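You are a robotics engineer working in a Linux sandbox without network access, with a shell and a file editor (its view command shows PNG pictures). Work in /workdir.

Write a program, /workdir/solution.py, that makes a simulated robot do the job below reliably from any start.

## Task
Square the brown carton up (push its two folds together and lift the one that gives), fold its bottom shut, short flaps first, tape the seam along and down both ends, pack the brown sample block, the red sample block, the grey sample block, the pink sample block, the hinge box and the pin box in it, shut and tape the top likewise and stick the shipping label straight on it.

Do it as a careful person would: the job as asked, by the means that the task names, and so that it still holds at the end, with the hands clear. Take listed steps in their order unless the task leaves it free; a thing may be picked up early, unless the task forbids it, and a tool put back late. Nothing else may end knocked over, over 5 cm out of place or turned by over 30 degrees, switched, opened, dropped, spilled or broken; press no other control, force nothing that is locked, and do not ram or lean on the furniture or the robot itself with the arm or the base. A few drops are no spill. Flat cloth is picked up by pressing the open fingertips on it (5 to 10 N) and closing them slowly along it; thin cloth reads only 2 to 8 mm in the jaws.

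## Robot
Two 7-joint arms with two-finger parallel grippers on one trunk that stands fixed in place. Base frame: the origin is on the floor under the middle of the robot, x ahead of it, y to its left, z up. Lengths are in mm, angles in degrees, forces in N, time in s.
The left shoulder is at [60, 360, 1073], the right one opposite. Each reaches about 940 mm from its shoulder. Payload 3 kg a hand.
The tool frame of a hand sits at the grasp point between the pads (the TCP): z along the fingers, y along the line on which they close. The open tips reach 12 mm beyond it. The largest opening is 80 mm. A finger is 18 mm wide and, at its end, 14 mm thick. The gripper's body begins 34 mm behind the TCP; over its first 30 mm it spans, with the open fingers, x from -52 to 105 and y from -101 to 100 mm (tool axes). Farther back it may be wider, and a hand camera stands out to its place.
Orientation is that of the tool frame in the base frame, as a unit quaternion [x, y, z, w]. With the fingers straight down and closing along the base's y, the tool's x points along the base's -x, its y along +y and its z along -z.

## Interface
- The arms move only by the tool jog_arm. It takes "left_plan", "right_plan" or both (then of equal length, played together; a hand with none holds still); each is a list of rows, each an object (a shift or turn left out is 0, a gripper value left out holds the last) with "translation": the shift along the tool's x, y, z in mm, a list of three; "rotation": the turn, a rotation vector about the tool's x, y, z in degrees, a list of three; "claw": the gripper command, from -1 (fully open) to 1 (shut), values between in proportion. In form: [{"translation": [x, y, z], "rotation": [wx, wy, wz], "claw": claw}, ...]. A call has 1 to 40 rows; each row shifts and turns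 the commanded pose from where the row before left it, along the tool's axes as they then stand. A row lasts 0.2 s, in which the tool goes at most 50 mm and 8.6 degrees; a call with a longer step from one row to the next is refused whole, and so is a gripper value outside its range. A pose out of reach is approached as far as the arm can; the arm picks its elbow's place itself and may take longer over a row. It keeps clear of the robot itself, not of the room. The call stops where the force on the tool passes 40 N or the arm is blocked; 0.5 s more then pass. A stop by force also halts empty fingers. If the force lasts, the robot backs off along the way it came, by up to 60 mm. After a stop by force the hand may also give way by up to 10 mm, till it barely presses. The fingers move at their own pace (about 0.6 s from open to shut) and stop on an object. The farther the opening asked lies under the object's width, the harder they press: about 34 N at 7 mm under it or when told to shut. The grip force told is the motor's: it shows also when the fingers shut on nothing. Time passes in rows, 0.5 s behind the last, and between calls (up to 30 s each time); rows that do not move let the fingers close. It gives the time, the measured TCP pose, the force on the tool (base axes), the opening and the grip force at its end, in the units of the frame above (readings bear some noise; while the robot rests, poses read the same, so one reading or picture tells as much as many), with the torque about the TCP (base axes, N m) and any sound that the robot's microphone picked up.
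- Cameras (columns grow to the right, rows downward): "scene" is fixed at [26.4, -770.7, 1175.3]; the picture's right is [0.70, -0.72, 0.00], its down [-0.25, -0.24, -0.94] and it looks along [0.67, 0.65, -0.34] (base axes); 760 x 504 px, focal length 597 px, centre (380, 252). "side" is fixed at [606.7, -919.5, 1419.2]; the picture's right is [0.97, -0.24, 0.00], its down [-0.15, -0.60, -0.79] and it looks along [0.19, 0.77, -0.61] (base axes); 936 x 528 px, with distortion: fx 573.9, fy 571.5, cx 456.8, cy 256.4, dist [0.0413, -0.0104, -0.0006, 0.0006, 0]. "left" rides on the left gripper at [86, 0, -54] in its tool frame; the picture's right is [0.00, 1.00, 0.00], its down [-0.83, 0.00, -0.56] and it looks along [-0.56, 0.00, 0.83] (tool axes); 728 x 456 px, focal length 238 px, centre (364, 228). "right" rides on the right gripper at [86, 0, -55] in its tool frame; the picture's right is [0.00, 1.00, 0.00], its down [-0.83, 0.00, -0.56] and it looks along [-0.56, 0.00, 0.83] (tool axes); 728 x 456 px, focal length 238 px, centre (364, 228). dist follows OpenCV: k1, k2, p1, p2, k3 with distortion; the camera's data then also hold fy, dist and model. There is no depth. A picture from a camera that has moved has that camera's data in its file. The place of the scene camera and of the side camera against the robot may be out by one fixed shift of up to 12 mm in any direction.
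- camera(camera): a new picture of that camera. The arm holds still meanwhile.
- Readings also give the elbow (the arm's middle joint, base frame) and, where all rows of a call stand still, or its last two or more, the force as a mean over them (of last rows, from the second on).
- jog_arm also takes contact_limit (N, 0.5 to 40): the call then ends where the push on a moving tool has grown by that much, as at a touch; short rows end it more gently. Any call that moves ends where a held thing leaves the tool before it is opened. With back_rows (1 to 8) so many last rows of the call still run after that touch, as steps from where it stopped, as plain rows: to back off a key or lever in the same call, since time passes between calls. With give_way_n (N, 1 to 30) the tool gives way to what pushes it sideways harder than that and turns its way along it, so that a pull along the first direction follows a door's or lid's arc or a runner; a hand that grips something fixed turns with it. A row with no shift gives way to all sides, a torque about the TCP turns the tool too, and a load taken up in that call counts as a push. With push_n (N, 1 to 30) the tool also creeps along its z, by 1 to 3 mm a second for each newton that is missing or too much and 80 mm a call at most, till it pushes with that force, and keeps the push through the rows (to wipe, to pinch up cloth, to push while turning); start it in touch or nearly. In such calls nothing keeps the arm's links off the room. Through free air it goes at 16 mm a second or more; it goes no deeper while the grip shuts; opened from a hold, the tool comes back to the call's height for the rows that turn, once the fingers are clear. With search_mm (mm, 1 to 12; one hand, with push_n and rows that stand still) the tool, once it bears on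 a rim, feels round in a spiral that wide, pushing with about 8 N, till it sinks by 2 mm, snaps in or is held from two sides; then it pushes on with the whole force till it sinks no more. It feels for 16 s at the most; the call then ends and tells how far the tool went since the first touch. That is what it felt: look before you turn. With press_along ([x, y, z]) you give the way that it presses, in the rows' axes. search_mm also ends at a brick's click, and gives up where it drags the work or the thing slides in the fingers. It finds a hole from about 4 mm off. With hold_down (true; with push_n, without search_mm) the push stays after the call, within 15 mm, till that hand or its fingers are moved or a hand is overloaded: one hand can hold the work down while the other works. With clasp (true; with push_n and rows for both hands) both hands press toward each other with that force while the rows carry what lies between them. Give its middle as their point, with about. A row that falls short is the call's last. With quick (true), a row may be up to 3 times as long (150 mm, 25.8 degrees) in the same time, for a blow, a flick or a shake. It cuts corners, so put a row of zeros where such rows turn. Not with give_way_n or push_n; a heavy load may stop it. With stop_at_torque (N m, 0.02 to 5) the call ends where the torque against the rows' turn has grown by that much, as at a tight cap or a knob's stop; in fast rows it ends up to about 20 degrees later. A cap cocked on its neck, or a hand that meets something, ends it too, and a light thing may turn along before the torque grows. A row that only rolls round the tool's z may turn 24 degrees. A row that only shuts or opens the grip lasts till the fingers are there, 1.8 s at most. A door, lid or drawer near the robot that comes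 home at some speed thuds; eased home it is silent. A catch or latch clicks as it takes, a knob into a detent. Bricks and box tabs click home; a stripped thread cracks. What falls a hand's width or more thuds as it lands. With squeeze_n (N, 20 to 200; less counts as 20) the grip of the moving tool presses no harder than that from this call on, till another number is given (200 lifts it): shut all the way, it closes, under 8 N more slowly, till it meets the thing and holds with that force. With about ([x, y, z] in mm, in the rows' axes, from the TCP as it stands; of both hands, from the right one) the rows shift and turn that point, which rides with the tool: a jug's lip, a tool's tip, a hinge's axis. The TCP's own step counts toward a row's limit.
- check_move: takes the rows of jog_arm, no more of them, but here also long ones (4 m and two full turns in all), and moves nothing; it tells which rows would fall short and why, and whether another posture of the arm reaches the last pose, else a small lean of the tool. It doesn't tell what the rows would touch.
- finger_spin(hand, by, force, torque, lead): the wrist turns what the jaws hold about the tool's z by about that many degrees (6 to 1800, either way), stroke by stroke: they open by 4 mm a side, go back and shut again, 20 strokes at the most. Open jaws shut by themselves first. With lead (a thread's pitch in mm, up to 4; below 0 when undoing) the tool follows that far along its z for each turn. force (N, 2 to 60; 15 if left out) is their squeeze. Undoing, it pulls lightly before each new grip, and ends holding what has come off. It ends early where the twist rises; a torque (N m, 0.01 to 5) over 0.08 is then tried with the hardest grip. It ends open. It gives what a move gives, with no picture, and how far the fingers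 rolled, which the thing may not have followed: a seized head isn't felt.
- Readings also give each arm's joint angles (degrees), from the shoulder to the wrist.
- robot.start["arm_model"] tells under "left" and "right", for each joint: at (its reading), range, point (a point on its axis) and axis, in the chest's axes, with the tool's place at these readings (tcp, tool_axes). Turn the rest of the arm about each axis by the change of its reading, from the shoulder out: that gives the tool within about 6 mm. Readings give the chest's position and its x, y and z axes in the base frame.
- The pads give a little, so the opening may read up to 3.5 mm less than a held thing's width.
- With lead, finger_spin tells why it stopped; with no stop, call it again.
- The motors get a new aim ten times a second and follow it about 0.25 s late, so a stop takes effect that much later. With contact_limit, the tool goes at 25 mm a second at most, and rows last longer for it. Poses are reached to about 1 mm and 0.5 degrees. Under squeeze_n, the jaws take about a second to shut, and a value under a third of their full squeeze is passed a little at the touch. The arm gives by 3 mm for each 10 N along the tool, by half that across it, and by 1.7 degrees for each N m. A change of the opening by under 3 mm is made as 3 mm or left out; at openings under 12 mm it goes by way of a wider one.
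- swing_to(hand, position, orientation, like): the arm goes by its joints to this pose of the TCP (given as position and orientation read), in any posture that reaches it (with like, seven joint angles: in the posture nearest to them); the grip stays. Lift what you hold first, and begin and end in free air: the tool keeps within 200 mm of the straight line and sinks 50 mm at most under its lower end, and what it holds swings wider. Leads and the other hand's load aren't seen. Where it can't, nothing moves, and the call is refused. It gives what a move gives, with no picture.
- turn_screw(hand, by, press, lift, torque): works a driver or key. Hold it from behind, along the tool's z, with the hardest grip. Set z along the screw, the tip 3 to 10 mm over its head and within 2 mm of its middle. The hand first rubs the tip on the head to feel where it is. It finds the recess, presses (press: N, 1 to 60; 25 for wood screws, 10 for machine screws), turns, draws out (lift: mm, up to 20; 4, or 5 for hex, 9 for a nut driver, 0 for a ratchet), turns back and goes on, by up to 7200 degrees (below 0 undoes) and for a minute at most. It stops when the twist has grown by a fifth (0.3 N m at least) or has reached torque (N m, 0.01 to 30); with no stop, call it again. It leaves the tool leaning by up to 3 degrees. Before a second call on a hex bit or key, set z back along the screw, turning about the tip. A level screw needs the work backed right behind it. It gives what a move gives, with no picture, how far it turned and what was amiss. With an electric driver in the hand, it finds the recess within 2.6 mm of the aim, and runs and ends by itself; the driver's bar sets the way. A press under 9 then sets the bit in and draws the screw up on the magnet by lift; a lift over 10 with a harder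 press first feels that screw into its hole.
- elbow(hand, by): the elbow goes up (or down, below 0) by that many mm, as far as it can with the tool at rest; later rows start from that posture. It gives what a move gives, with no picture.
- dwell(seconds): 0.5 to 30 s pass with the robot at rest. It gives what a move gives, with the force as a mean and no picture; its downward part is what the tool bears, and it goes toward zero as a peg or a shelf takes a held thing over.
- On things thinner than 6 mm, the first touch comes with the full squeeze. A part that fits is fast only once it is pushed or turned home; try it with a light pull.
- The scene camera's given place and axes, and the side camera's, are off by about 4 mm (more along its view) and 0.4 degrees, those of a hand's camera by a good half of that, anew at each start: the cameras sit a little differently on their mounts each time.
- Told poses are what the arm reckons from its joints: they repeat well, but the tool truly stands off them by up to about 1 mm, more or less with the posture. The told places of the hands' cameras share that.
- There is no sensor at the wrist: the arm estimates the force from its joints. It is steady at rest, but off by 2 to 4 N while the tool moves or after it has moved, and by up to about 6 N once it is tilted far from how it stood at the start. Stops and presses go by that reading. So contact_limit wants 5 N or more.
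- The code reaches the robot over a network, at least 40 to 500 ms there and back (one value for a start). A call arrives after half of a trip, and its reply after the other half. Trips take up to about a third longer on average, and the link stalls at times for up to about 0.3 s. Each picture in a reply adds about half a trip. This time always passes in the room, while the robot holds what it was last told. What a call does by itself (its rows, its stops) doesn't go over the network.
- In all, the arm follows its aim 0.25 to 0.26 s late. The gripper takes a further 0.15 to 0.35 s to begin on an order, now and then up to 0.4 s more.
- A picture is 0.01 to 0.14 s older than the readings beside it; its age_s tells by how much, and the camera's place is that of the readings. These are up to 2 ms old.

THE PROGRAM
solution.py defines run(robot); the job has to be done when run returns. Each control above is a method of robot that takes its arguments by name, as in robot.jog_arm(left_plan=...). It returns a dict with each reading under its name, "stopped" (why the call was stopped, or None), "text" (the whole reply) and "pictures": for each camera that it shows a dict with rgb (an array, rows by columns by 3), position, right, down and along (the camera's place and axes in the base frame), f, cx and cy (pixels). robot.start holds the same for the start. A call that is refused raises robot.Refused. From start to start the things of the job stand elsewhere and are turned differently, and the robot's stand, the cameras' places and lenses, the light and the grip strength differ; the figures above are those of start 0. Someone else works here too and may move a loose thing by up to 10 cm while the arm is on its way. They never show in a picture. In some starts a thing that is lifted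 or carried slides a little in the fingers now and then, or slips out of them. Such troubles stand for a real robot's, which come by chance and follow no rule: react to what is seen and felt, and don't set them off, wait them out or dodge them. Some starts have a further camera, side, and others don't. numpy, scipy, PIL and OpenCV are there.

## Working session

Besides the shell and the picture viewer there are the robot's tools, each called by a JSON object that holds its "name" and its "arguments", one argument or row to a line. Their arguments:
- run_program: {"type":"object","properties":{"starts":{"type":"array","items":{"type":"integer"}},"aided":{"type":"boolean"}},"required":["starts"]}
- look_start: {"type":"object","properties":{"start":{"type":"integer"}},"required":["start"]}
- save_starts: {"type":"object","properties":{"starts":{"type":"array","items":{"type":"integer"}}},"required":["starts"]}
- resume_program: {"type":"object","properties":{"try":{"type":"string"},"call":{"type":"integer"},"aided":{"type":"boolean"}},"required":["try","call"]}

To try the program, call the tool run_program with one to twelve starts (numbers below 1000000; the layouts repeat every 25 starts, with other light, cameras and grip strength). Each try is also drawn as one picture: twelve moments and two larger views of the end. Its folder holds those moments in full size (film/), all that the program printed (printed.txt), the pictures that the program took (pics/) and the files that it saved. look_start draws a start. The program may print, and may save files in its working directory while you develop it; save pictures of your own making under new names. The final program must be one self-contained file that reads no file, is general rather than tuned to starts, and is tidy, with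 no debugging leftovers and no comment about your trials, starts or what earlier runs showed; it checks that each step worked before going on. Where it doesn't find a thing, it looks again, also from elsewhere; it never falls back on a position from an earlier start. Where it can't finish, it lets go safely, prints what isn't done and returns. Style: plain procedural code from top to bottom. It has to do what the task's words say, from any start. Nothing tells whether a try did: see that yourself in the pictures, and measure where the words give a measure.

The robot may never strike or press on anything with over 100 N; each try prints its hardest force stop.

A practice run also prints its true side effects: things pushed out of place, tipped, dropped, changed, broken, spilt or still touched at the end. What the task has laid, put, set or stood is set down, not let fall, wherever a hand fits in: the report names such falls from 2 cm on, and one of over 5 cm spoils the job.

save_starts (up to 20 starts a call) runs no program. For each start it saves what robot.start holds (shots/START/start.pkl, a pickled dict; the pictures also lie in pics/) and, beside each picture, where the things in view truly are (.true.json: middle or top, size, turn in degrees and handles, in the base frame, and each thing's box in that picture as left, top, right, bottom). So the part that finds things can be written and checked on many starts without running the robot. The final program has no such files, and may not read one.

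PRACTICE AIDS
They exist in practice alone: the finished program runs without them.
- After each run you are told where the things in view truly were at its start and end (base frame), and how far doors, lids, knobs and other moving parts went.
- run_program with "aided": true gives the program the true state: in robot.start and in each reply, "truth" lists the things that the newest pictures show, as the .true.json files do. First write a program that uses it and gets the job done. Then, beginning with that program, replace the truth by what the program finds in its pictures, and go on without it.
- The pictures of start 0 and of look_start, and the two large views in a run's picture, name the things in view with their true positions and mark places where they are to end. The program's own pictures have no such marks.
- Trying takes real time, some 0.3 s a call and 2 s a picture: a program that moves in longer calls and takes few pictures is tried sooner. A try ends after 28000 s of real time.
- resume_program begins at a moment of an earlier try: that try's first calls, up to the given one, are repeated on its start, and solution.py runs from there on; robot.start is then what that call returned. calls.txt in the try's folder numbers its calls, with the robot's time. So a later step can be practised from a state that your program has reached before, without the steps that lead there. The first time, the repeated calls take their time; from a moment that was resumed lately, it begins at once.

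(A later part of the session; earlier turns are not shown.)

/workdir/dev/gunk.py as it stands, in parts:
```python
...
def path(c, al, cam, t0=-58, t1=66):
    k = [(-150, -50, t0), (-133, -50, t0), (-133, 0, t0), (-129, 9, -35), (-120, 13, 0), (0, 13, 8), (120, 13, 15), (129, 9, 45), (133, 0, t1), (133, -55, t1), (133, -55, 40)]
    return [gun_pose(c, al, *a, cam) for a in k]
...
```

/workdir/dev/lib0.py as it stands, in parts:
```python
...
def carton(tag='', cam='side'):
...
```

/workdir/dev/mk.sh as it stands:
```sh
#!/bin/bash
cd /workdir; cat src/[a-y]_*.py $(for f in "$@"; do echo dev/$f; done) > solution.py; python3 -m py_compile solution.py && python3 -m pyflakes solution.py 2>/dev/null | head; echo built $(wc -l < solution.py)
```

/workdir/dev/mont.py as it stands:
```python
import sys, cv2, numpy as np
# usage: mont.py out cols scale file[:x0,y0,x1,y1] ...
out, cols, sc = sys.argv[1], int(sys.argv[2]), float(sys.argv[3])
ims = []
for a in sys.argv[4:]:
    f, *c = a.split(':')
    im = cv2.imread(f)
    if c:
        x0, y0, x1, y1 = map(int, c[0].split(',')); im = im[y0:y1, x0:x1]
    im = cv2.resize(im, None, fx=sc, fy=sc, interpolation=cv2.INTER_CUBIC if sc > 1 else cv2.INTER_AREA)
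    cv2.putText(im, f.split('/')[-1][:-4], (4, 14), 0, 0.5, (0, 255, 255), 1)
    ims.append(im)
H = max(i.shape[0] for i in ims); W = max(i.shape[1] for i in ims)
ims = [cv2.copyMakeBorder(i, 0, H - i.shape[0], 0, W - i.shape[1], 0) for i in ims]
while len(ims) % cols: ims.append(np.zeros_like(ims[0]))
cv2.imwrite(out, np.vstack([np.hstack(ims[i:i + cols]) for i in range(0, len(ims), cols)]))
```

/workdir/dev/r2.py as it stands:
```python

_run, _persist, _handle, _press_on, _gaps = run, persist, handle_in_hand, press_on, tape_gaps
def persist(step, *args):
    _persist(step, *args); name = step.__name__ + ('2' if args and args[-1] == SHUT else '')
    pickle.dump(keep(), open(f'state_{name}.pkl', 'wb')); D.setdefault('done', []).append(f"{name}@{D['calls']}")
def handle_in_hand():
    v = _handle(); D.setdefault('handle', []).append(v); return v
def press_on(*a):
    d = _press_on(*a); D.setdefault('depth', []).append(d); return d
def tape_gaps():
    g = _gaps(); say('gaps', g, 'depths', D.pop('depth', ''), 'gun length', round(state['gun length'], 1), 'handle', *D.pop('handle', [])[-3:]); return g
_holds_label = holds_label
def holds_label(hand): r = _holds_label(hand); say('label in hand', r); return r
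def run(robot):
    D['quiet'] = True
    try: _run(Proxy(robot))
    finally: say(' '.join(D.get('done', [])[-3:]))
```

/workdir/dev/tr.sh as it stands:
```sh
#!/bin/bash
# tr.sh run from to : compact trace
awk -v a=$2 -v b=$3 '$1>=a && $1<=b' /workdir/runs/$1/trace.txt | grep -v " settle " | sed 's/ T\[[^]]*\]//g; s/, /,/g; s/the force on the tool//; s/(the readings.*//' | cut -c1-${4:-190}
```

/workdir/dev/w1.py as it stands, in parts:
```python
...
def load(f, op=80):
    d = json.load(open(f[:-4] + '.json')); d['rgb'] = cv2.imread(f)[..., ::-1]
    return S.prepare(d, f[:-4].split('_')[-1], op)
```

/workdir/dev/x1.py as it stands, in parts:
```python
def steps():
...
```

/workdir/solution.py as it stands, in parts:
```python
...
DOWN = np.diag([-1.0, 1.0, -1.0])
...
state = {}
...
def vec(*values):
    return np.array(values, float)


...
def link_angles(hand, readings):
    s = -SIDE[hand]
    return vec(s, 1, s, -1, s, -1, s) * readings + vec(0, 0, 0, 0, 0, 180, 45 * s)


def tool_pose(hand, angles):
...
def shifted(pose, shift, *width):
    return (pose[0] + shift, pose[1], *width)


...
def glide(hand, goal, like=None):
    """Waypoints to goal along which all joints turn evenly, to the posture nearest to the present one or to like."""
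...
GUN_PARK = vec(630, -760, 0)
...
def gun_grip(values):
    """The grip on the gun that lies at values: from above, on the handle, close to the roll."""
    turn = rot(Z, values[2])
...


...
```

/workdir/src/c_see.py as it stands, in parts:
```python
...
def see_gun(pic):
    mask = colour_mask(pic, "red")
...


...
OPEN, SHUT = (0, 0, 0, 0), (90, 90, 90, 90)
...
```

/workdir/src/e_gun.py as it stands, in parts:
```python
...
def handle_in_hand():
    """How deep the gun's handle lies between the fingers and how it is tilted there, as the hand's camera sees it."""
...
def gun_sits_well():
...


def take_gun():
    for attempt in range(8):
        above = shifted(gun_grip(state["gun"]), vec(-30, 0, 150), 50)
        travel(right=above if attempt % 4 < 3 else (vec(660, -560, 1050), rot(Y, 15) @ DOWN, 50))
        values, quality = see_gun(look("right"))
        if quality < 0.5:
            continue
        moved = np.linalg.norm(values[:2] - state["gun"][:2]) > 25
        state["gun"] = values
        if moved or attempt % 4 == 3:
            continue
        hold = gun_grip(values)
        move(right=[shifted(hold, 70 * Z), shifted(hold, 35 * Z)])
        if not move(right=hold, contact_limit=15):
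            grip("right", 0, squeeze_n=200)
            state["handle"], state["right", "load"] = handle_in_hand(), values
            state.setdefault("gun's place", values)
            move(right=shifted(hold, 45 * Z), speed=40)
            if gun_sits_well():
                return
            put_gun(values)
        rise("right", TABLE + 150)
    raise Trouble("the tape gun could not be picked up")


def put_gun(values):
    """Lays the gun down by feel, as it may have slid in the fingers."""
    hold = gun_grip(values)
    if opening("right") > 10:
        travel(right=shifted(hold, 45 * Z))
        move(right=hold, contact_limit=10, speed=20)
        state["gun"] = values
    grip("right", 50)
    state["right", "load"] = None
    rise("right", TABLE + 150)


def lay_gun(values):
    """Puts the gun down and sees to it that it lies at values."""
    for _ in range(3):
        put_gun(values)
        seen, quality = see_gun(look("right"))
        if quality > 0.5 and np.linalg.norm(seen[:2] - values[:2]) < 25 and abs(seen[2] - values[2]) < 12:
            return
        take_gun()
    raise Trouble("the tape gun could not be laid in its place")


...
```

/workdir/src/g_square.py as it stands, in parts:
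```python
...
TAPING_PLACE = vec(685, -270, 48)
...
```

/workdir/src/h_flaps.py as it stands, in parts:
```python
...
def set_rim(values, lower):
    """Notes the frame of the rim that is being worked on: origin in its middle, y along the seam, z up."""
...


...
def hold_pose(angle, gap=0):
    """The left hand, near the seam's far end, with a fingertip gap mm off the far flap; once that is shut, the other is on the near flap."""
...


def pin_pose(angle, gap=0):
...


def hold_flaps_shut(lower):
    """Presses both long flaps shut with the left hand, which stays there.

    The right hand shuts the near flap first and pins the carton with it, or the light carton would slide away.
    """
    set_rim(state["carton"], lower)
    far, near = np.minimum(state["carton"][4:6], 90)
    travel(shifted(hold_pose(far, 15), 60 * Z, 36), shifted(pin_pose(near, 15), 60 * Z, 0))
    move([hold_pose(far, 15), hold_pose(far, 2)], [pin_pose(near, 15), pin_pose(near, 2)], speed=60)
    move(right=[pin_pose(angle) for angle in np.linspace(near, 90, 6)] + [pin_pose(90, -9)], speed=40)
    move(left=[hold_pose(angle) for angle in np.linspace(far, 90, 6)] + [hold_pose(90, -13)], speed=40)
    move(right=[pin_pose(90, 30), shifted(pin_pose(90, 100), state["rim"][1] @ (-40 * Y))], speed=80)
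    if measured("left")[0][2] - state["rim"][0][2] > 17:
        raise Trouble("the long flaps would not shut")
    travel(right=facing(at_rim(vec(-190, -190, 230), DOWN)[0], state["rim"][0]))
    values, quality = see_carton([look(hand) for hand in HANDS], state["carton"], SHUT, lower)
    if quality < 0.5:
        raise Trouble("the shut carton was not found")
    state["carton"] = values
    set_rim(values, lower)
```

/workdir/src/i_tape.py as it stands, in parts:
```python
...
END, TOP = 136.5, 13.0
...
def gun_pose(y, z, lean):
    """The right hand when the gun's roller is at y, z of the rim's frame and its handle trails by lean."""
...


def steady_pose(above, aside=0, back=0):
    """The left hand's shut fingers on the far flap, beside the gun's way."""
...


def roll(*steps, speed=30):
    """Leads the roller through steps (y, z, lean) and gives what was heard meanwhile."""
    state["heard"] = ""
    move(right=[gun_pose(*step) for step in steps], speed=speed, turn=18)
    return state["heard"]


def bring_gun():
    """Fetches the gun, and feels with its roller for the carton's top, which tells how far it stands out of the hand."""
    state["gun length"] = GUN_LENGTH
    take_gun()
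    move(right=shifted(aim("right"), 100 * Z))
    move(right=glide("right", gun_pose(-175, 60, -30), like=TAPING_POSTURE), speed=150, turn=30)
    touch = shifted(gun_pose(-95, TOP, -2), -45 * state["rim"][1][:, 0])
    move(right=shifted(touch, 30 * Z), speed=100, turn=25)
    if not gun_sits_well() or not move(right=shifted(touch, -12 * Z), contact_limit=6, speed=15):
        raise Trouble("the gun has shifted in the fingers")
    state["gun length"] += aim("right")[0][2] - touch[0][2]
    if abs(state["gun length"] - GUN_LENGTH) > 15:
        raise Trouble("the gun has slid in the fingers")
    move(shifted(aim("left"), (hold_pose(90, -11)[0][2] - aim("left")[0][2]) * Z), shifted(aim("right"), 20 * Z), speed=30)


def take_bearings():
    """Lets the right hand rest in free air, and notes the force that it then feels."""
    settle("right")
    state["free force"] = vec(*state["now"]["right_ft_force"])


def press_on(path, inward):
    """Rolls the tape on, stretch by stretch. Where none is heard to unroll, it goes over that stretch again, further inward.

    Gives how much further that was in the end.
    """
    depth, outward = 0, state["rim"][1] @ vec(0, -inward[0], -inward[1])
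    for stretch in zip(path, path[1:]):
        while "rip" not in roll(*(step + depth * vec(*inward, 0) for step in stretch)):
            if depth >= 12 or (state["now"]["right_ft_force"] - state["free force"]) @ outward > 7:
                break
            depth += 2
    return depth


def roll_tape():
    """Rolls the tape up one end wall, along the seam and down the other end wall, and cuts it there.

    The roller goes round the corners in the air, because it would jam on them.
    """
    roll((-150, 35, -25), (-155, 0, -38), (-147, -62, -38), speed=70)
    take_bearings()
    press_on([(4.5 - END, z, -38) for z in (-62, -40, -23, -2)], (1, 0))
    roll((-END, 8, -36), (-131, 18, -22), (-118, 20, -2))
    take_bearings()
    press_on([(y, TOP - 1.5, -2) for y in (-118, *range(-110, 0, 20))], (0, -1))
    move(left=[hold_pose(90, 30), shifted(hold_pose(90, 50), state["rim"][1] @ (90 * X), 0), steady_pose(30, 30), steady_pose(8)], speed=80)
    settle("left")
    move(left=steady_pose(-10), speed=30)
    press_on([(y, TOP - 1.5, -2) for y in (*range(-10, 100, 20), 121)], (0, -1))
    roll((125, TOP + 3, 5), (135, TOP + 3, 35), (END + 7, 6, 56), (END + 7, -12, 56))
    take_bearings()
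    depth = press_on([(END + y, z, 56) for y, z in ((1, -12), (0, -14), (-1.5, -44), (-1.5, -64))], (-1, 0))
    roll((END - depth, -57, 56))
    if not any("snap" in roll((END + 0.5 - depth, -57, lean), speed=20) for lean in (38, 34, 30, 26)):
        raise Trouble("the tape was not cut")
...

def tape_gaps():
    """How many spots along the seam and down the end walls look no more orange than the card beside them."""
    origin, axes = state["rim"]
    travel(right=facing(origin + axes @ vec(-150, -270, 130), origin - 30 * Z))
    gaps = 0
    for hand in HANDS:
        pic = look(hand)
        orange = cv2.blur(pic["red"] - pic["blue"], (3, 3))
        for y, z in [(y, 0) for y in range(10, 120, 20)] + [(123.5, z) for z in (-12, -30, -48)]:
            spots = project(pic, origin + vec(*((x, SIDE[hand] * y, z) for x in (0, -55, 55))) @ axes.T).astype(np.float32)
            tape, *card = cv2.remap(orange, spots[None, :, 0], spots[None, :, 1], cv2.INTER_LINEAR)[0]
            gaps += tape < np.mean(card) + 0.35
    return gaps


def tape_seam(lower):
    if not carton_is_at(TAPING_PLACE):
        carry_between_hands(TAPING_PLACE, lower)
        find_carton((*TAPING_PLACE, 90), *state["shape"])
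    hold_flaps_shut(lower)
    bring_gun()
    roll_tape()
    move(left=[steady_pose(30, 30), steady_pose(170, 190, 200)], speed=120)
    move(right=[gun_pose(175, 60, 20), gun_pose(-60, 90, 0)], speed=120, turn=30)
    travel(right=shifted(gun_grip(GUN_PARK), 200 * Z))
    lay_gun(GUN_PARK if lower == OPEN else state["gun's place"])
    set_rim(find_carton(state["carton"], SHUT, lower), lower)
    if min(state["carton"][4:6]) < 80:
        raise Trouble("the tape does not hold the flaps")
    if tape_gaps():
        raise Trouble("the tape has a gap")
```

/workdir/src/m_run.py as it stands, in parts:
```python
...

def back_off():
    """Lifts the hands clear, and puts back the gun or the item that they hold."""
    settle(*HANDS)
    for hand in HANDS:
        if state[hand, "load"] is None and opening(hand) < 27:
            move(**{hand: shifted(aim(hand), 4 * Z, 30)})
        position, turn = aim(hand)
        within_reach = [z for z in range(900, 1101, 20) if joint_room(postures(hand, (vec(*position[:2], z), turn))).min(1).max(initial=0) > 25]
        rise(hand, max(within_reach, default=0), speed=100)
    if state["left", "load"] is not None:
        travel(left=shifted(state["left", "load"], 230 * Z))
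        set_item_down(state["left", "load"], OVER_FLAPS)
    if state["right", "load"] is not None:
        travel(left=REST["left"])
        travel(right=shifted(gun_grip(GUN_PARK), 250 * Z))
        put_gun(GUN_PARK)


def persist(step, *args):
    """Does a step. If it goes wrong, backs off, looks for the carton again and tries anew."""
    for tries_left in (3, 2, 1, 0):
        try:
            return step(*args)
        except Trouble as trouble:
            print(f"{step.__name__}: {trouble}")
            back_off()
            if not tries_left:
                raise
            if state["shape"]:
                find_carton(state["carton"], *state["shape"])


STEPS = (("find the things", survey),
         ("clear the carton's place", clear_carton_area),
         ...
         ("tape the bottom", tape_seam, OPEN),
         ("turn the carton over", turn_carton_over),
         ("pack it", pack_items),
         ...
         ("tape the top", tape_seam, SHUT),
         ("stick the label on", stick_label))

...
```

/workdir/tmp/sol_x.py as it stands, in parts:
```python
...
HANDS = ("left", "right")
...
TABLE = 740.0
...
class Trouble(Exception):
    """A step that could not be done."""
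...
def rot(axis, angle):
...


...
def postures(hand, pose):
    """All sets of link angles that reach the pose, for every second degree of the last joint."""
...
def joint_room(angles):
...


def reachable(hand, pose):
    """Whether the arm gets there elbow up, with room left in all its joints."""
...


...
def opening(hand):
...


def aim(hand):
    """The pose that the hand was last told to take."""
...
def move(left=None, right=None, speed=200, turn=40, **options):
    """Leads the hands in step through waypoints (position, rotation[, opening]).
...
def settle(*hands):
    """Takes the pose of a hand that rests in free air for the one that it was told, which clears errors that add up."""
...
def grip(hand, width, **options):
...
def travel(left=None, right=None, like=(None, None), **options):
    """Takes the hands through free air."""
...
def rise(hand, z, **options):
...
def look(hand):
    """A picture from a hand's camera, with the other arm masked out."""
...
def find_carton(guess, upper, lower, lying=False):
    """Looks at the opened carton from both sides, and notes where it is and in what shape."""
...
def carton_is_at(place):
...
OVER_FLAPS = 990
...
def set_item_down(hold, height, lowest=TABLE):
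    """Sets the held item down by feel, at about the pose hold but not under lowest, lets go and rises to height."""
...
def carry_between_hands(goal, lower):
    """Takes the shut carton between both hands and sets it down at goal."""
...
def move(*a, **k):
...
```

```bash
cd /workdir && python3 - <<'E'
import json,glob
for s in (1,5,13):
    seen={}
    for f in glob.glob(f'shots/{s}/pics/*.true.json'):
        d=json.load(open(f))
        for t in (d if isinstance(d,list) else d.get('things',d)):
            if 'carton' not in t['name'] and 'block' not in t['name'] and 'box' not in t['name']: seen[t['name']]=t
    print(s)
    for t in seen.values(): print('  ',{k:v for k,v in t.items() if k!='box'})
E
cat > dev/t16.py <<'E'
import pickle,sys
exec(open('/workdir/solution.py').read().split('# ======== debug layer')[0])
np.set_printoptions(precision=0,suppress=True,linewidth=200)
state['now']={'right_joint angles':np.array([-52,16,48,109,98,57,54.])}
state['right','aim']=tool_pose('right',link_angles('right',state['now']['right_joint angles']))
way=glide('right',shifted(gun_grip(GUN_PARK),200*Z))
for k,(p,R) in enumerate(way):
    G=R@DOWN.T
    print(k,p,'roller',p+G@vec(175,-27,0),'roll',p+G@vec(66,26,10),'handle end',p+G@vec(-125,0,0),'u',G[:,0]*100,'up',G[:,2]*100)
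E
python3 dev/t16.py
```

```text
1
   {'name': 'shipping label', 'centre': [891.0, -122.0, 815.0], 'size': [76.0, 114.0, 0.0], 'yaw': -64.0, 'tilt': 0, 'foot_top_z': [814.0, 816.0]}
5
   {'name': 'shipping label', 'centre': [907.0, 81.0, 815.0], 'size': [76.0, 114.0, 0.0], 'yaw': -111.0, 'tilt': 0, 'foot_top_z': [814.0, 816.0]}
13
   {'name': 'shipping label', 'centre': [913.0, 89.0, 815.0], 'size': [76.0, 114.0, 0.0], 'yaw': -109.0, 'tilt': 0, 'foot_top_z': [814.0, 816.0]}
0 [ 757. -341. 1186.] roller [ 753. -351. 1009.] roll [ 779. -373. 1126.] handle end [ 743. -323. 1309.] u [ 11. -14. -98.] up [-58. -81.   6.]
1 [ 761. -364. 1175.] roller [ 774. -399. 1002.] roll [ 789. -403. 1122.] handle end [ 735. -329. 1292.] u [ 20. -28. -94.] up [-56. -82.  12.]
2 [ 764. -387. 1161.] roller [ 794. -447.  997.] roll [ 798. -433. 1118.] handle end [ 727. -337. 1270.] u [ 29. -40. -87.] up [-54. -82.  20.]
3 [ 766. -412. 1146.] roller [ 812. -494.  996.] roll [ 806. -462. 1113.] handle end [ 718. -348. 1242.] u [ 38. -51. -77.] up [-52. -81.  28.]
4 [ 767. -439. 1129.] roller [ 828. -539.  996.] roll [ 811. -490. 1106.] handle end [ 709. -364. 1211.] u [ 46. -60. -66.] up [-50. -79.  36.]
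5 [ 766. -466. 1110.] roller [ 842. -580.  998.] roll [ 815. -517. 1098.] handle end [ 698. -385. 1176.] u [ 54. -65. -53.] up [-47. -76.  45.]
6 [ 764. -495. 1091.] roller [ 854. -618. 1001.] roll [ 817. -543. 1089.] handle end [ 687. -410. 1141.] u [ 62. -68. -40.] up [-44. -72.  54.]
7 [ 760. -525. 1071.] roller [ 864. -652. 1003.] roll [ 817. -568. 1078.] handle end [ 674. -440. 1105.] u [ 69. -68. -27.] up [-40. -66.  63.]
8 [ 755. -556. 1051.] roller [ 872. -681. 1006.] roll [ 815. -592. 1066.] handle end [ 661. -476. 1070.] u [ 75. -64. -16.] up [-36. -60.  71.]
9 [ 748. -588. 1032.] roller [ 877. -706. 1006.] roll [ 811. -615. 1052.] handle end [ 646. -516. 1039.] u [ 81. -58.  -6.] up [-32. -52.  79.]
10 [ 739. -622. 1015.] roller [ 881. -727. 1005.] roll [ 805. -639. 1038.] handle end [ 630. -561. 1012.] u [ 87. -49.   2.] up [-26. -44.  86.]
11 [ 729. -656.  999.] roller [ 882. -745. 1000.] roll [ 796. -662. 1023.] handle end [ 614. -608.  991.] u [ 92. -38.   7.] up [-21. -34.  92.]
12 [ 718. -690.  987.] roller [ 880. -761.  993.] roll [ 786. -685. 1008.] handle end [ 597. -658.  977.] u [ 96. -26.   8.] up [-14. -23.  96.]
13 [ 705. -725.  977.] roller [ 875. -774.  983.] roll [ 773. -709.  994.] handle end [ 581. -709.  970.] u [ 99. -13.   6.] up [ -7. -12.  99.]
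14 [ 692. -760.  971.] roller [ 867. -787.  971.] roll [ 758. -734.  981.] handle end [ 567. -760.  971.] u [100.   0.   0.] up [  0.   0. 100.]
```

```bash
cd /workdir && python3 dev/mont.py tmp/m.png 2 0.8 runs/069_start5/film/09_298s.png runs/069_start5/film/10_375s.png
```

```text
(no output)
```

View /workdir/tmp/m.png

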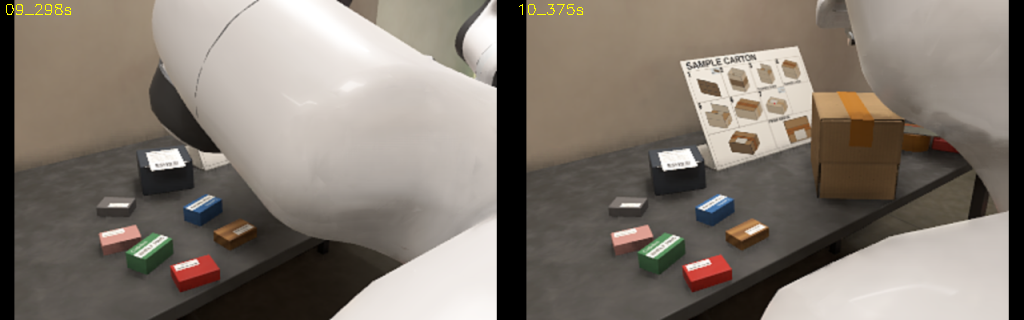

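```bash
cd /workdir && for r in 069_start5 069_start13 069_start1; do echo $r; grep " roll " runs/$r/trace.txt | head -48 | awk '{printf "%s[%s%s%s]%s ", $1, $4,$5,$6, ($NF=="rip"?"*":($NF=="snap"?"SNAP":""))}' | sed 's/\[\[/[/g; s/\]\]/]/g'; echo; done
```

```text
069_start5
107[902,-437,987] 109[891,-429,1007]* 110[891,-430,1025]* 111[891,-429,1045]* 112[805,-360,1119]* 114[798,-356,1113] 115[782,-344,1113]* 116[766,-332,1113]* 117[751,-319,1113]* 118[735,-307,1113]* 119[719,-295,1113]* 123[703,-282,1112]* 124[687,-270,1113]* 125[672,-258,1112]* 126[656,-247,1112]* 127[640,-234,1112]* 128[615,-214,1110]* 129[471,-103,1033] 131[475,-108,1034] 132[476,-109,1033] 133[477,-109,1033]* 134[479,-110,1003]* 135[479,-110,984] 136[480,-111,984] 137[481,-111,984] 138[482,-113,984] 139[484,-114,984] 140[484,-115,991] 141[517,-140,1025]SNAP 142[496,-124,1037] 
069_start13
107[906,-430,988] 109[895,-424,1009]* 110[895,-423,1026]* 111[895,-423,1046]* 112[807,-355,1121] 114[800,-351,1115]* 115[785,-340,1114]* 116[768,-327,1114]* 117[752,-315,1114]* 118[736,-303,1114]* 119[720,-291,1114]* 123[704,-279,1114]* 124[689,-267,1114]* 125[672,-255,1114]* 126[657,-242,1114]* 127[641,-231,1114]* 128[616,-212,1112]* 129[469,-101,1035] 131[473,-106,1035] 132[474,-107,1034]* 133[476,-107,1005]* 134[476,-108,985] 135[478,-109,985] 136[480,-110,985] 137[481,-111,986] 138[483,-112,986] 139[484,-114,985] 140[483,-113,992] 141[516,-137,1027] 142[524,-142,1034] 143[533,-147,1040] 144[542,-154,1046] 
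069_start1
191[907,-432,989] 193[896,-425,1009]* 194[896,-425,1027]* 195[895,-426,1047]* 196[808,-357,1122] 198[800,-352,1116]* 199[784,-340,1115]* 200[768,-328,1115]* 201[752,-315,1115]* 202[736,-304,1115]* 203[720,-291,1116]* 207[704,-280,1115]* 208[688,-267,1115]* 209[673,-256,1115]* 210[656,-244,1115]* 211[641,-232,1115]* 212[615,-212,1112]* 213[468,-101,1035] 215[473,-106,1034] 216[475,-106,1035] 217[476,-107,1034]* 218[477,-108,1005]* 219[478,-109,985] 220[479,-109,986] 221[480,-110,985] 222[482,-112,986] 223[484,-113,985] 224[483,-113,992] 225[517,-138,1027]SNAP 226[496,-122,1039] 
```

```bash
cd /workdir && bash dev/tr.sh 069_start5 84 93 200; bash dev/tr.sh 069_start5 153 202 200
```

```text
85 183.2 hold_flaps_shut [628,-181,1066] F[-0.2,-1.4,-1.2] o36.0 q[35,30,11,88,-11,33,10] | [682,-370,1058] F[1.7,-0.7,0.7] o0.0 q[-40,8,36,118,27,42,-72]  
86 185.2 hold_flaps_shut [623,-188,997] F[-1.7,-0.5,0.3] o36.1 q[37,34,9,91,-13,25,12] | [689,-362,989] F[2.4,-0.8,0.8] o0.0 q[-40,16,39,120,24,32,-72]  
87 188.4 hold_flaps_shut [715,-332,944] F[-1.4,0.1,15.8] o0.0 q[-33,25,35,117,18,26,-67]  
88 191.7 hold_flaps_shut [605,-208,943] F[-2.4,1.7,15.8] o35.9 q[41,39,6,91,-16,20,17]  
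89 194.1 hold_flaps_shut [745,-358,1046] F[1.1,0.1,1.1] o0.0 q[-35,21,34,105,16,41,-64]  
90 196.2 hold_flaps_shut [689,-440,1130] F[0.7,0.5,1.2] o0.0 q[-41,19,35,89,4,78,-102]  
93 202.7 take_gun [661,-759,921] F[1.0,0.2,1.1] o49.7 q[-39,40,7,82,-5,58,-31]  
154 326.3 back_off [633,94,1120] F[-1.3,-0.3,-2.8] o30.0 q[-49,41,80,101,2,64,-108]  
155 328.8 back_off [663,-759,1099] F[0.4,1.0,-0.3] o49.8 q[-42,34,12,67,-7,80,-31]  
156 331.6 find_carton [625,-32,1142] F[-2.1,-2.0,-0.6] o30.0 q[-14,24,55,92,-9,60,-35] | [623,-501,1140] F[0.1,-1.2,-0.1] o49.8 q[-48,4,29,104,16,74,-99]  
159 337.2 carry_between_hands [574,-179,982] F[0.5,-0.6,-1.5] o60.1 q[25,46,33,70,-24,71,22] | [812,-340,980] F[-0.2,0.7,0.2] o59.8 q[-19,47,33,67,-25,72,-132]  
160 338.9 carry_between_hands [574,-179,911] F[-2.7,-1.6,-0.3] o60.1 q[24,50,32,73,-28,64,24] | [813,-340,911] F[0.2,-0.3,0.3] o59.8 q[-19,51,31,71,-27,64,-130]  
162 341.6 carry_between_hands [583,-186,916] F[-8.2,5.4,-2.5] o60.1 q[26,52,32,68,-27,67,23] | [802,-336,919] F[5.7,-5.5,-0.6] o59.9 q[-20,49,32,74,-26,64,-130]  
163 343.6 carry_between_hands [588,-181,916] F[-6.8,4.9,-1.8] o60.1 q[24,52,33,69,-28,66,14] | [783,-361,918] F[5.4,-5.4,-1.1] o59.9 q[-23,45,31,81,-24,61,-124]  
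164 345.3 carry_between_hands [572,-168,912] F[-1.1,-1.0,-1.8] o60.1 q[22,48,34,77,-28,62,16] | [799,-372,911] F[-0.1,-0.3,-0.6] o59.8 q[-22,48,30,76,-25,63,-125]  
165 346.3 carry_between_hands [557,-154,981] F[-2.2,-1.9,-2.6] o60.1 q[19,40,36,82,-24,66,15] | [814,-386,981] F[0.6,-0.8,0.0] o59.8 q[-21,48,30,66,-23,72,-128]  
166 349.4 find_carton [624,-34,1142] F[0.0,-1.6,-0.8] o60.1 q[-13,24,54,92,-9,59,-36] | [625,-506,1142] F[0.9,-0.5,0.6] o59.8 q[-46,5,27,103,16,75,-99]  
169 355.0 hold_flaps_shut [614,-203,1024] F[-3.1,-1.1,-1.3] o36.0 q[22,37,29,88,-31,32,22] | [719,-334,1023] F[0.7,-0.2,0.9] o0.0 q[-33,17,34,114,20,35,-64]  
170 357.1 hold_flaps_shut [614,-204,952] F[-1.3,-2.7,0.2] o36.0 q[24,42,26,89,-37,25,26] | [718,-334,950] F[0.8,-1.0,0.5] o0.0 q[-31,24,33,116,19,26,-66]  
171 359.3 hold_flaps_shut [720,-332,944] F[-2.0,1.3,13.7] o0.0 q[-31,25,33,116,18,25,-66]  
172 361.5 hold_flaps_shut [614,-204,944] F[-2.1,-1.2,13.9] o36.0 q[24,43,25,89,-38,24,27]  
173 363.9 hold_flaps_shut [749,-360,1046] F[1.4,0.4,0.7] o0.0 q[-32,21,32,105,17,41,-62]  
174 366.7 hold_flaps_shut [692,-441,1129] F[-0.3,1.1,0.9] o0.0 q[-39,19,33,88,5,79,-101]  
178 372.5 back_off [615,-206,1090] F[-1.1,-2.2,1.2] o36.0 q[21,34,32,83,-28,39,19]  
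179 374.6 back_off [692,-441,1133] F[-0.4,1.7,-0.2] o30.0 q[-39,19,33,88,5,79,-101]  
180 377.3 find_carton [626,-38,1132] F[-3.1,-3.9,-1.7] o36.0 q[-9,23,50,92,-7,59,-36] | [625,-506,1142] F[0.3,0.0,0.7] o30.0 q[-47,5,28,103,16,74,-99]  
183 382.2 hold_flaps_shut [614,-207,1014] F[-2.0,-1.4,0.0] o36.0 q[25,37,26,87,-30,32,22] | [719,-334,1023] F[1.3,-1.2,1.0] o0.0 q[-34,17,35,113,19,35,-64]  
184 384.2 hold_flaps_shut [614,-206,943] F[-1.2,0.0,5.5] o36.0 q[26,43,23,88,-35,25,26] | [720,-334,950] F[0.8,-0.3,0.8] o0.0 q[-32,25,34,116,18,26,-66]  
185 386.4 hold_flaps_shut [721,-334,944] F[-0.1,-0.5,14.3] o0.0 q[-32,26,33,116,18,25,-66]  
186 388.7 hold_flaps_shut [614,-206,943] F[-6.2,4.7,30.3] o35.9 q[26,43,22,88,-36,24,26]  
187 391.9 hold_flaps_shut [751,-360,1045] F[0.2,0.5,0.9] o0.0 q[-32,21,32,104,16,41,-62]  
188 393.9 hold_flaps_shut [693,-440,1130] F[1.4,0.4,0.3] o0.0 q[-40,20,34,88,4,79,-102]  
192 398.8 back_off [616,-207,1079] F[0.0,-0.3,-0.1] o36.0 q[23,34,29,83,-27,39,18]  
193 400.9 back_off [694,-441,1133] F[0.8,0.8,0.1] o30.0 q[-40,20,33,87,4,79,-101]  
194 403.6 find_carton [626,-38,1123] F[-1.1,-2.5,-1.9] o36.0 q[-7,23,47,92,-6,58,-37] | [625,-507,1142] F[1.6,0.2,0.9] o30.0 q[-48,5,29,103,16,74,-99]  
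197 408.4 hold_flaps_shut [614,-205,1004] F[-3.2,0.0,-1.8] o36.0 q[26,37,23,88,-28,30,21] | [720,-334,1022] F[0.2,-0.7,1.3] o0.0 q[-32,17,33,113,20,35,-65]  
198 410.5 hold_flaps_shut [613,-205,943] F[-3.4,2.4,18.4] o36.0 q[29,42,19,89,-31,23,24] | [721,-333,950] F[1.4,-1.1,1.2] o0.0 q[-32,25,34,115,18,26,-66]  
199 412.8 hold_flaps_shut [721,-333,944] F[-1.0,-0.7,13.2] o0.0 q[-32,26,33,116,18,25,-66]  
200 415.1 hold_flaps_shut [613,-206,943] F[-1.3,-2.0,4.7] o36.0 q[29,42,19,89,-32,22,25] stopped in row 8 (left hand):  passed its limit at 47 N 
202 418.4 back_off [614,-206,1085] F[-0.9,-2.5,-1.3] o36.0 q[26,32,25,84,-24,37,18]  left hand out of reach,approached as far as the arm can: row 8 (row 8: the arm would meet the other arm; short by 1
```

```bash
cd /workdir && cat runs/069_start13/printed.txt | cut -c1-250; bash dev/tr.sh 069_start13 139 160 220; ls runs/069_start13/film
```

```text
tape_seam: the tape was not cut
Stopped, because stopped in row 8 (left hand): the force on the tool passed its limit at 40 N (the readings are from after the stop); the commanded pose is now the measured one. Not done: tape the bottom, turn the carton over, pack it, carry it to th
[149 336s] square_carton@70 fold_short_flaps@77 fold_long_flaps@84
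139 318.0 roll [484,-114,985] F[-0.4,0.5,-3.8] o23.0 q[-59,-11,80,160,147,77,-34]  
140 319.2 roll [483,-113,992] F[0.7,-0.4,-4.3] o23.0 q[-55,-15,76,160,148,78,-32]  
141 322.7 roll [516,-137,1027] F[-6.0,2.8,-2.1] o22.9 q[-52,-16,67,157,141,76,-7]  
142 324.4 roll [524,-142,1034] F[-7.1,3.9,2.9] o23.3 q[-52,-16,66,156,139,76,-3]  
143 325.9 roll [533,-147,1040] F[-11.8,8.0,9.9] o23.9 q[-53,-14,65,154,138,75,2]  
144 327.4 roll [542,-154,1046] F[-11.7,9.0,13.6] o24.6 q[-53,-13,64,152,135,74,6]  
146 330.1 back_off [683,-175,950] F[13.7,-7.2,13.7] o26.9 q[4,69,57,62,-13,53,-98]  
147 332.4 back_off [679,-176,1092] F[2.5,-1.9,-0.4] o30.0 q[7,61,59,52,-10,66,-92]  
148 333.8 back_off [544,-159,1095] F[0.5,-2.9,-4.2] o22.0 q[-48,-25,58,153,136,75,17]  
149 336.0 back_off [617,-139,1095] F[8.4,-1.2,-0.9] o28.5 q[9,42,46,69,-16,72,-44] stopped in row 8 (left hand):  passed its limit at 40 N 
00_0s.png
01_19s.png
02_39s.png
03_56s.png
04_84s.png
05_108s.png
06_142s.png
07_176s.png
08_209s.png
09_247s.png
10_299s.png
11_336s.png
```

```bash
cd /workdir
python3 - <<'E'
import re
p='src/i_tape.py'; s=open(p).read()
a=s.index('def roll(*steps'); b=s.index('def bring_gun')
s=s[:a]+'''def roll(*steps, speed=30):
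    """Leads the roller through steps (y, z, lean) and gives what was heard meanwhile."""
    state["heard"], state["roller"] = "", steps[-1]
    move(right=[gun_pose(*step) for step in steps], speed=speed, turn=18)
    if opening("right") < 17:
        raise Trouble("the gun has slipped out of the fingers")
    return state["heard"]


'''+s[b:]
s=s.replace('''    touch = shifted(gun_pose(-95, TOP, -2), -45 * state["rim"][1][:, 0])
''','''    state["roller"] = (-95, TOP, -2)
    touch = shifted(gun_pose(*state["roller"]), -45 * state["rim"][1][:, 0])
''')
a=s.index('def take_bearings'); b=s.index('def tape_gaps')
s=s[:a]+'''def take_bearings():
    """Lets the right hand rest in free air, and notes the force that it then feels and its opening."""
    settle("right")
    state["free"] = vec(*state["now"]["right_ft_force"]), opening("right")


def presses_hard(inward, limit):
    """Whether the gun is pushed back with more than limit, or pries the jaws open."""
    force, width = state["free"]
    return (force - state["now"]["right_ft_force"]) @ state["rim"][1] @ vec(0, *inward) > limit or opening("right") > width + 0.4


def press_on(path, inward, most):
    """Rolls the tape on, stretch by stretch. Where none is heard to unroll, it goes over that stretch again, further inward.

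    Gives how much further that was in the end.
    """
    depth = 0
    for stretch in zip(path, path[1:]):
        while "rip" not in roll(*(step + depth * vec(*inward, 0) for step in stretch)):
            if depth >= most or presses_hard(inward, 7):
                break
            depth += 2
    return depth


def let_flaps_go():
    """Takes the left hand from the flaps to just over the place where it steadies the carton."""
    way = [hold_pose(90, 30), shifted(hold_pose(90, 50), state["rim"][1] @ (90 * X), 0)] if opening("left") > 10 else []
    move(left=way + [steady_pose(30, 30)], speed=80)


def roll_tape():
    """Rolls the tape up one end wall, along the seam and down the other end wall, and cuts it there.

    The roller goes round the corners in the air, because it would jam on them.
    """
    roll((-150, 35, -25), (-155, 0, -38), (-147, -62, -38), speed=70)
    take_bearings()
    press_on([(4.5 - END, z, -38) for z in (-62, -40, -23, -2)], (1, 0), 8)
    roll((-END, 8, -36), (-131, 18, -22), (-118, 20, -2))
    take_bearings()
    press_on([(y, TOP - 1.5, -2) for y in (-118, *range(-110, 0, 20))], (0, -1), 4)
    let_flaps_go()
    move(left=steady_pose(8), speed=80)
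    settle("left")
    move(left=steady_pose(-10), speed=30)
    press_on([(y, TOP - 1.5, -2) for y in (*range(-10, 100, 20), 121)], (0, -1), 4)
    roll((125, TOP + 3, 5), (135, TOP + 3, 35), (END + 7, 6, 56), (END + 7, -12, 56))
    take_bearings()
    wall = END - press_on([(END + 1, -12, 56), (END, -14, 56)], (-1, 0), 10)
    roll((wall - 1, -26, 56))
    wall -= press_on([(wall - 1, -26, 56), (wall - 1.5, -48, 56)], (-1, 0), 4)
    roll((wall - 1.5, -57, 56))
    for lean in (38, 34, 30, 26):
        if "snap" in roll((wall + 0.5, -57, lean), speed=20):
            return
        if presses_hard((-1, 0), 14):
            break
    raise Trouble("the tape was not cut")


def draw_back():
    """Takes the left hand and the gun off the carton, wherever they are on it."""
    let_flaps_go()
    move(left=steady_pose(170, 190, 200), speed=120)
    if state["roller"] is not None:
        y, z, lean = state["roller"]
        y = y if abs(y) < 125 else 172 * np.sign(y)
        move(right=gun_pose(y, z + 2, lean), speed=50)
        move(right=[gun_pose(y, 60, np.clip(lean, -30, 20)), gun_pose(-60, 90, 0)], speed=120, turn=30)


'''+s[b:]
a=s.index('def tape_seam')
s=s[:a]+'''def tape_seam(lower):
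    if not carton_is_at(TAPING_PLACE):
        carry_between_hands(TAPING_PLACE, lower)
        find_carton((*TAPING_PLACE, 90), *state["shape"])
    hold_flaps_shut(lower)
    state["roller"] = None
    try:
        bring_gun()
        roll_tape()
    finally:
        draw_back()
    carry_gun_off(GUN_PARK if lower == OPEN else state["gun's place"])
    set_rim(find_carton(state["carton"], SHUT, lower), lower)
    if min(state["carton"][4:6]) < 80:
        raise Trouble("the tape does not hold the flaps")
    if tape_gaps():
        raise Trouble("the tape has a gap")
'''
open(p,'w').write(s)

p='src/e_gun.py'; s=open(p).read()
a=s.index('def take_gun'); b=s.index('def put_gun')
s=s[:a]+'''def find_gun():
    """Looks for the gun from above where it was last, and else from further up."""
    for attempt in range(8):
        above = shifted(gun_grip(state["gun"]), vec(-30, 0, 150), 50)
        close = attempt % 4 < 2 and reachable("right", above)
        travel(right=above if close else (vec(660, -520 - 140 * (attempt % 2), 1050), rot(Y, 15) @ DOWN, 50))
        values, quality = see_gun(look("right"))
        if quality > 0.5:
            moved = np.linalg.norm(values[:2] - state["gun"][:2]) > 25
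            state["gun"] = values
            if close and not moved:
                return values
    raise Trouble("the tape gun was not found")


def take_gun():
    for _ in range(4):
        values = find_gun()
        hold = gun_grip(values)
        move(right=[shifted(hold, 70 * Z), shifted(hold, 35 * Z)])
        if not move(right=hold, contact_limit=15):
            grip("right", 0, squeeze_n=200)
            state["handle"], state["right", "load"] = handle_in_hand(), values
            state.setdefault("gun's place", values)
            move(right=shifted(hold, 45 * Z), speed=40)
            if gun_sits_well():
                return
            put_gun(values)
        rise("right", TABLE + 150)
    raise Trouble("the tape gun could not be picked up")


'''+s[b:]
a=s.index('def lay_gun')
s=s[:a]+'''def carry_gun_off(values):
    """Takes the gun from over the carton to the table, at values."""
    travel(right=shifted(gun_grip(GUN_PARK), 200 * Z))
    put_gun(values)


def see_to_gun(values):
    """Sees to it that the gun lies at values."""
    for _ in range(3):
        seen = find_gun()
        if np.linalg.norm(seen[:2] - values[:2]) < 25 and abs(seen[2] - values[2]) < 12:
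            return
        take_gun()
        put_gun(values)
    raise Trouble("the tape gun could not be laid in its place")


def park_gun():
    """Lays the gun out of the carton's way."""
    if state["gun"][1] > GUN_PARK[1] + 30:
        take_gun()
        put_gun(GUN_PARK)
    see_to_gun(state["gun"] if state["gun"][1] < GUN_PARK[1] else GUN_PARK)


def put_gun_back():
    see_to_gun(state["gun's place"])
'''
open(p,'w').write(s)

p='src/h_flaps.py'; s=open(p).read()
s=s.replace('''shifted(pin_pose(near, 15), 60 * Z, 0))
''','''shifted(pin_pose(near, 15), 60 * Z, 0))
    settle(*HANDS)
''')
open(p,'w').write(s)

p='src/m_run.py'; s=open(p).read()
a=s.index('def back_off'); b=s.index('STEPS =')
s=s[:a]+'''def back_off():
    """Lifts the hands clear, and puts back the gun or the item that they hold."""
    for hand in (*HANDS, "left"):
        position, turn = aim(hand)
        within_reach = [z for z in range(900, 1081, 20) if joint_room(postures(hand, (vec(*position[:2], z), turn))).min(1).max(initial=0) > 25]
        try:
            if state[hand, "load"] is None and 1 < opening(hand) < 27:
                grip(hand, 30)
            rise(hand, max(within_reach, default=0), speed=100)
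        except Trouble as trouble:
            print(f"backing off: {trouble}")
    settle(*HANDS)
    if state["left", "load"] is not None:
        travel(left=shifted(state["left", "load"], 230 * Z))
        set_item_down(state["left", "load"], OVER_FLAPS)
    if state["right", "load"] is not None:
        carry_gun_off(GUN_PARK)


def persist(step, *args):
    """Does a step. If it goes wrong, backs off, looks for the carton again and tries anew."""
    for attempt in range(4):
        try:
            if attempt and state["shape"]:
                find_carton(state["carton"], *state["shape"])
            return step(*args)
        except Trouble as trouble:
            print(f"{step.__name__}: {trouble}")
            back_off()
    raise Trouble("it went wrong four times")


'''+s[b:]
s=s.replace('''         ("turn the carton over", turn_carton_over),''','''         ("lay the tape gun aside again", park_gun),
         ("turn the carton over", turn_carton_over),''')
s=s.replace('''         ("stick the label on", stick_label))''','''         ("stick the label on", stick_label),
         ("put the tape gun back", put_gun_back))''')
open(p,'w').write(s)
E
cat dev/stubs.py | head -60; cat dev/mock.py | head -80
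```

```text
_survey = S.survey
def survey():
    _survey()
    S.see_gun = lambda pic: (S.state['gun'], 1)
    S.see_flat_carton = lambda pic: ((S.vec(*S.SQUARING_PLACE[:2], 3) if flat.pop() else S.state['carton']), 1)
    S._see_carton = lambda pics, guess, upper, lower, lying=False: (S.vec(*guess[:4], *upper), 1)
    S.see_item = lambda pic, name, area: (S.state['items'][name].copy(), 1)
    S.see_label = lambda pic: (S.state['label'], 1)
    S.dump = lambda *a: None
    S._handle = lambda: S.vec(0, 0)
flat = [1] * 20 + [0]
S.survey = survey
S.STEPS = ((S.STEPS[0][0], survey),) + S.STEPS[1:]
def MOCK_WIDTH(h, p):
    names = [f.name for f in traceback.extract_stack()]
    f = sys._getframe()
    while f and f.f_code.co_name != 'bring_item': f = f.f_back
    if f: return S.ITEMS[f.f_locals['name']][1][0 if f.f_locals['turn'] % 180 else 1]
    return 22 if 'take_gun' in names else 0
S.MOCK_WIDTH = MOCK_WIDTH
S.peek = lambda *a: None
S.probe = lambda *a: None
S.watch_carton = lambda: S.vec(0, 0)
_tg = S.tape_gaps
S.tape_gaps = lambda: _tg() * 0
"""dry run: python3 dev/mock.py [start]  - kinematic mock, perception stubs return their guess"""
import sys, os, pickle, numpy as np, importlib.util
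from scipy.spatial.transform import Rotation
os.chdir('/workdir/tmp')
spec = importlib.util.spec_from_file_location('sol', '/workdir/solution.py'); S = importlib.util.module_from_spec(spec); spec.loader.exec_module(S)
N = int(sys.argv[1]) if len(sys.argv) > 1 else 5
start = pickle.load(open(f'/workdir/shots/{N}/start.pkl', 'rb'))
sv = {k: pickle.load(open(f'/workdir/runs/037_start{N}/{k}.pkl', 'rb')) for k in 'abcdef'}
import traceback
class Mock:
    class Refused(Exception): pass
    def __init__(s):
        s.start = start; s.t = 0; s.pose = {h: (np.array(start[h + '_position'], float), Rotation.from_quat(start[h + '_orientation']).as_matrix()) for h in S.HANDS}
        s.q = {h: S.link_angles(h, start[h + '_joint angles']) for h in S.HANDS}; s.o = {h: 80 for h in S.HANDS}; s.n = {h: 0 for h in S.HANDS}; s.warned = set()
    def reply(s, stopped=None):
        r = dict(clock=round(s.t, 1), stopped=stopped, text='heard: rip snap', pictures={})
        for h in S.HANDS:
            k = -S.SIDE[h]
            r.update({h + '_position': s.pose[h][0].tolist(), h + '_orientation': Rotation.from_matrix(s.pose[h][1]).as_quat().tolist(), h + '_ft_force': [0, 0, 0], h + '_ft_torque': [0, 0, 0], h + '_opening': s.o[h], h + '_grip_force': 0, h + '_elbow': [200, 360 * S.SIDE[h], 1350],
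                      h + '_joint angles': ((s.q[h] - S.vec(0, 0, 0, 0, 0, 180, 45 * k)) * S.vec(k, 1, k, -1, k, -1, k)).tolist()})
        return r
    def warn(s, what):
        who = [(f.name, f.lineno) for f in traceback.extract_stack() if f.filename.endswith('solution.py') and f.name not in ('move', 'move_both', 'f', 'travel', 'grip', 'look', 'rise')][-1]
        if (who, what[:12]) not in s.warned: s.warned.add((who, what[:12])); print('   WARN', who, what)
    def jog_arm(s, left_plan=None, right_plan=None, **o):
        assert not (left_plan and right_plan) or len(left_plan) == len(right_plan)
        for h, plan in (('left', left_plan), ('right', right_plan)):
            for row in plan or []:
                t, w = np.array(row['translation']), np.array(row['rotation'])
                assert np.linalg.norm(t) <= 50 and np.linalg.norm(w) <= 8.6, (t, w)
                p, R = s.pose[h]; s.pose[h] = (p + R @ t, R @ Rotation.from_rotvec(np.radians(w)).as_matrix())
                if 'claw' in row: s.o[h] = max(40 * (1 - row['claw']), getattr(S, 'MOCK_WIDTH', lambda h, p: 0)(h, s.pose[h][0]))
                f = S.postures(h, s.pose[h])
                if not len(f): s.warn(f'{h} unreachable {s.pose[h][0].round()}'); continue
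                d = ((f - s.q[h]) ** 2).sum(1) + 0.3 * (np.maximum(0, 15 - S.joint_room(f)) ** 2).sum(1); q = f[d.argmin()]
                if (np.abs(q - s.q[h]).max() if abs(q[1]) > 12 else max(abs((q - s.q[h])[[0, 2]].sum()), np.abs(q - s.q[h])[3:].max())) > 28: s.warn(f'{h} jump {s.q[h].round()} -> {q.round()} at {s.pose[h][0].round()}')
                elif S.joint_room(q).min() < 3: s.warn(f'{h} limit {q.round()} at {s.pose[h][0].round()}')
                s.q[h] = q
        s.t += 0.2 * len(left_plan or right_plan) + 0.7
        if o.get('contact_limit') and any(f.name == 'bring_gun' and 'gun_sits_well() or' in f.line for f in traceback.extract_stack()):
            for h, plan in (('left', left_plan), ('right', right_plan)):
                if plan: d = np.array(plan[-1]['translation']); s.pose[h] = (s.pose[h][0] - 12 * s.pose[h][1] @ d / max(np.linalg.norm(d), 1e-6), s.pose[h][1])
            return s.reply('as much as was asked')
        return s.reply()
    def dwell(s, seconds): s.t += seconds; return s.reply()
    def camera(s, camera):
        if camera not in S.HANDS: return dict(stopped=None, text='', pictures={})
        k = {'left': 'ace', 'right': 'bdf'}[camera][min(s.n[camera], 2)]; s.n[camera] += 1
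        d = sv[k]; return dict(stopped=None, text='', pictures={camera: d['pictures'][camera] if 'pictures' in d else d['pic'] if 'pic' in d else d}, truth=[])
exec(open('/workdir/dev/stubs.py').read())
S.run(Mock())
```

```bash
cd /workdir && python3 - <<'E'
p='src/e_gun.py'; s=open(p).read()
a=s.index('def see_to_gun')
s=s[:a]+'''def move_gun(goal, lies_well):
    for _ in range(4):
        if lies_well(find_gun()):
            return
        take_gun()
        put_gun(goal)
    raise Trouble("the tape gun could not be laid in its place")


def park_gun():
    """Lays the gun out of the carton's way."""
    move_gun(GUN_PARK, lambda values: values[1] < GUN_PARK[1] + 30)


def put_gun_back():
    place = state["gun's place"]
    move_gun(place, lambda values: np.linalg.norm(values[:2] - place[:2]) < 25 and abs(values[2] - place[2]) < 12)
'''
open(p,'w').write(s)
E
bash dev/mk.sh dbg.py r2.py; cat > dev/t17.py <<'E'
import json,glob
exec(open('/workdir/solution.py').read().split('# ======== debug layer')[0])
np.set_printoptions(precision=0,suppress=True,linewidth=200)
for s in range(30):
    seen={}
    for f in glob.glob(f'/workdir/shots/{s}/pics/*.true.json'):
        d=json.load(open(f))
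        for t in (d if isinstance(d,list) else d.get('things',d)): seen[t['name']]=t
    g=seen.get('red tape gun')
    if not g: print(s,'-'); continue
    v=vec(*g['centre'][:2],g['yaw']); h=gun_grip(v); ab=shifted(h,vec(-30,0,150))
    print(s,v,g['size'],[round(joint_room(postures('right',p)).min(1).max(initial=0)) for p in (h,shifted(h,45*Z),ab,shifted(h,145*Z))],reachable('right',ab))
E
python3 dev/t17.py
```

```text
built 1681
0 -
1 -
2 -
3 -
4 -
5 -
6 -
7 -
8 -
9 -
10 -
11 -
12 -
13 -
14 -
15 -
16 -
17 -
18 -
19 -
20 -
21 -
22 -
23 -
24 -
25 -
26 -
27 -
28 -
29 -
```

```bash
cd /workdir && cat > dev/t17.py <<'E'
import json,glob,pickle
exec(open('/workdir/solution.py').read().split('# ======== debug layer')[0])
np.set_printoptions(precision=0,suppress=True,linewidth=200)
for s in range(30):
    seen={}
    for f in glob.glob(f'/workdir/shots/{s}/pics/*.true.json'):
        d=json.load(open(f))
        for t in (d if isinstance(d,list) else d.get('things',d)): seen[t['name']]=t
    for f in glob.glob(f'/workdir/runs/037_start{s}/[bdf].pkl'):
        d=pickle.load(open(f,'rb'))
        for t in d.get('truth',[]): seen[t['name']]=t
    g=[t for n,t in seen.items() if 'gun' in n or 'tape' in n]
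    if not g: print(s,'-',end=' '); continue
    g=g[0]
    v=vec(*g['centre'][:2],g['yaw']); h=gun_grip(v); ab=shifted(h,vec(-30,0,150))
    print(s,g['name'],v,g.get('size'),[round(joint_room(postures('right',p)).min(1).max(initial=0)) for p in (h,shifted(h,45*Z),ab,shifted(h,145*Z))],reachable('right',ab))
E
python3 dev/t17.py; python3 - <<'E'
import pickle,glob
for f in sorted(glob.glob('/workdir/runs/0[456]*/state_survey.pkl')):
    print(f.split('/')[3], pickle.load(open(f,'rb'))['gun'].round(), end='; ')
E
```

```text
0 red tape gun [ 729. -626.   10.] [307.0, 125.0, 58.0] [33, 38, 54, 47] True
1 red tape gun [ 751. -692.   18.] [307.0, 125.0, 58.0] [0, 0, 43, 0] True
2 - 3 red tape gun [ 745. -623.    1.] [307.0, 125.0, 58.0] [26, 32, 50, 40] True
4 - 5 red tape gun [ 850. -557.    6.] [307.0, 125.0, 58.0] [0, 0, 0, 0] False
6 red tape gun [ 751. -548.   22.] [307.0, 125.0, 58.0] [35, 40, 56, 49] True
7 red tape gun [ 729. -676.   10.] [307.0, 125.0, 58.0] [26, 32, 50, 40] True
8 red tape gun [ 765. -675.   14.] [307.0, 125.0, 58.0] [0, 0, 39, 0] True
9 red tape gun [ 806. -598.   12.] [307.0, 125.0, 58.0] [0, 0, 0, 0] False
10 red tape gun [ 809. -544.    8.] [307.0, 125.0, 58.0] [0, 0, 35, 0] True
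11 red tape gun [ 729. -688.   21.] [307.0, 125.0, 58.0] [28, 33, 50, 41] True
12 red tape gun [ 772. -622.    7.] [307.0, 125.0, 58.0] [0, 0, 43, 0] True
13 red tape gun [ 764. -541.    6.] [307.0, 125.0, 58.0] [29, 35, 52, 43] True
14 - 15 - 16 - 17 - 18 - 19 - 20 - 21 - 22 - 23 - 24 - 25 - 26 - 27 - 28 - 29 - 062_start1 [ 667. -739.   18.]; 062_start13 [ 675. -567.    7.]; 062_start5 [ 761. -583.    6.]; 069_start1 [ 666. -739.   17.]; 069_start13 [ 675. -567.    7.]; 069_start5 [ 761. -583.    6.]; 
```

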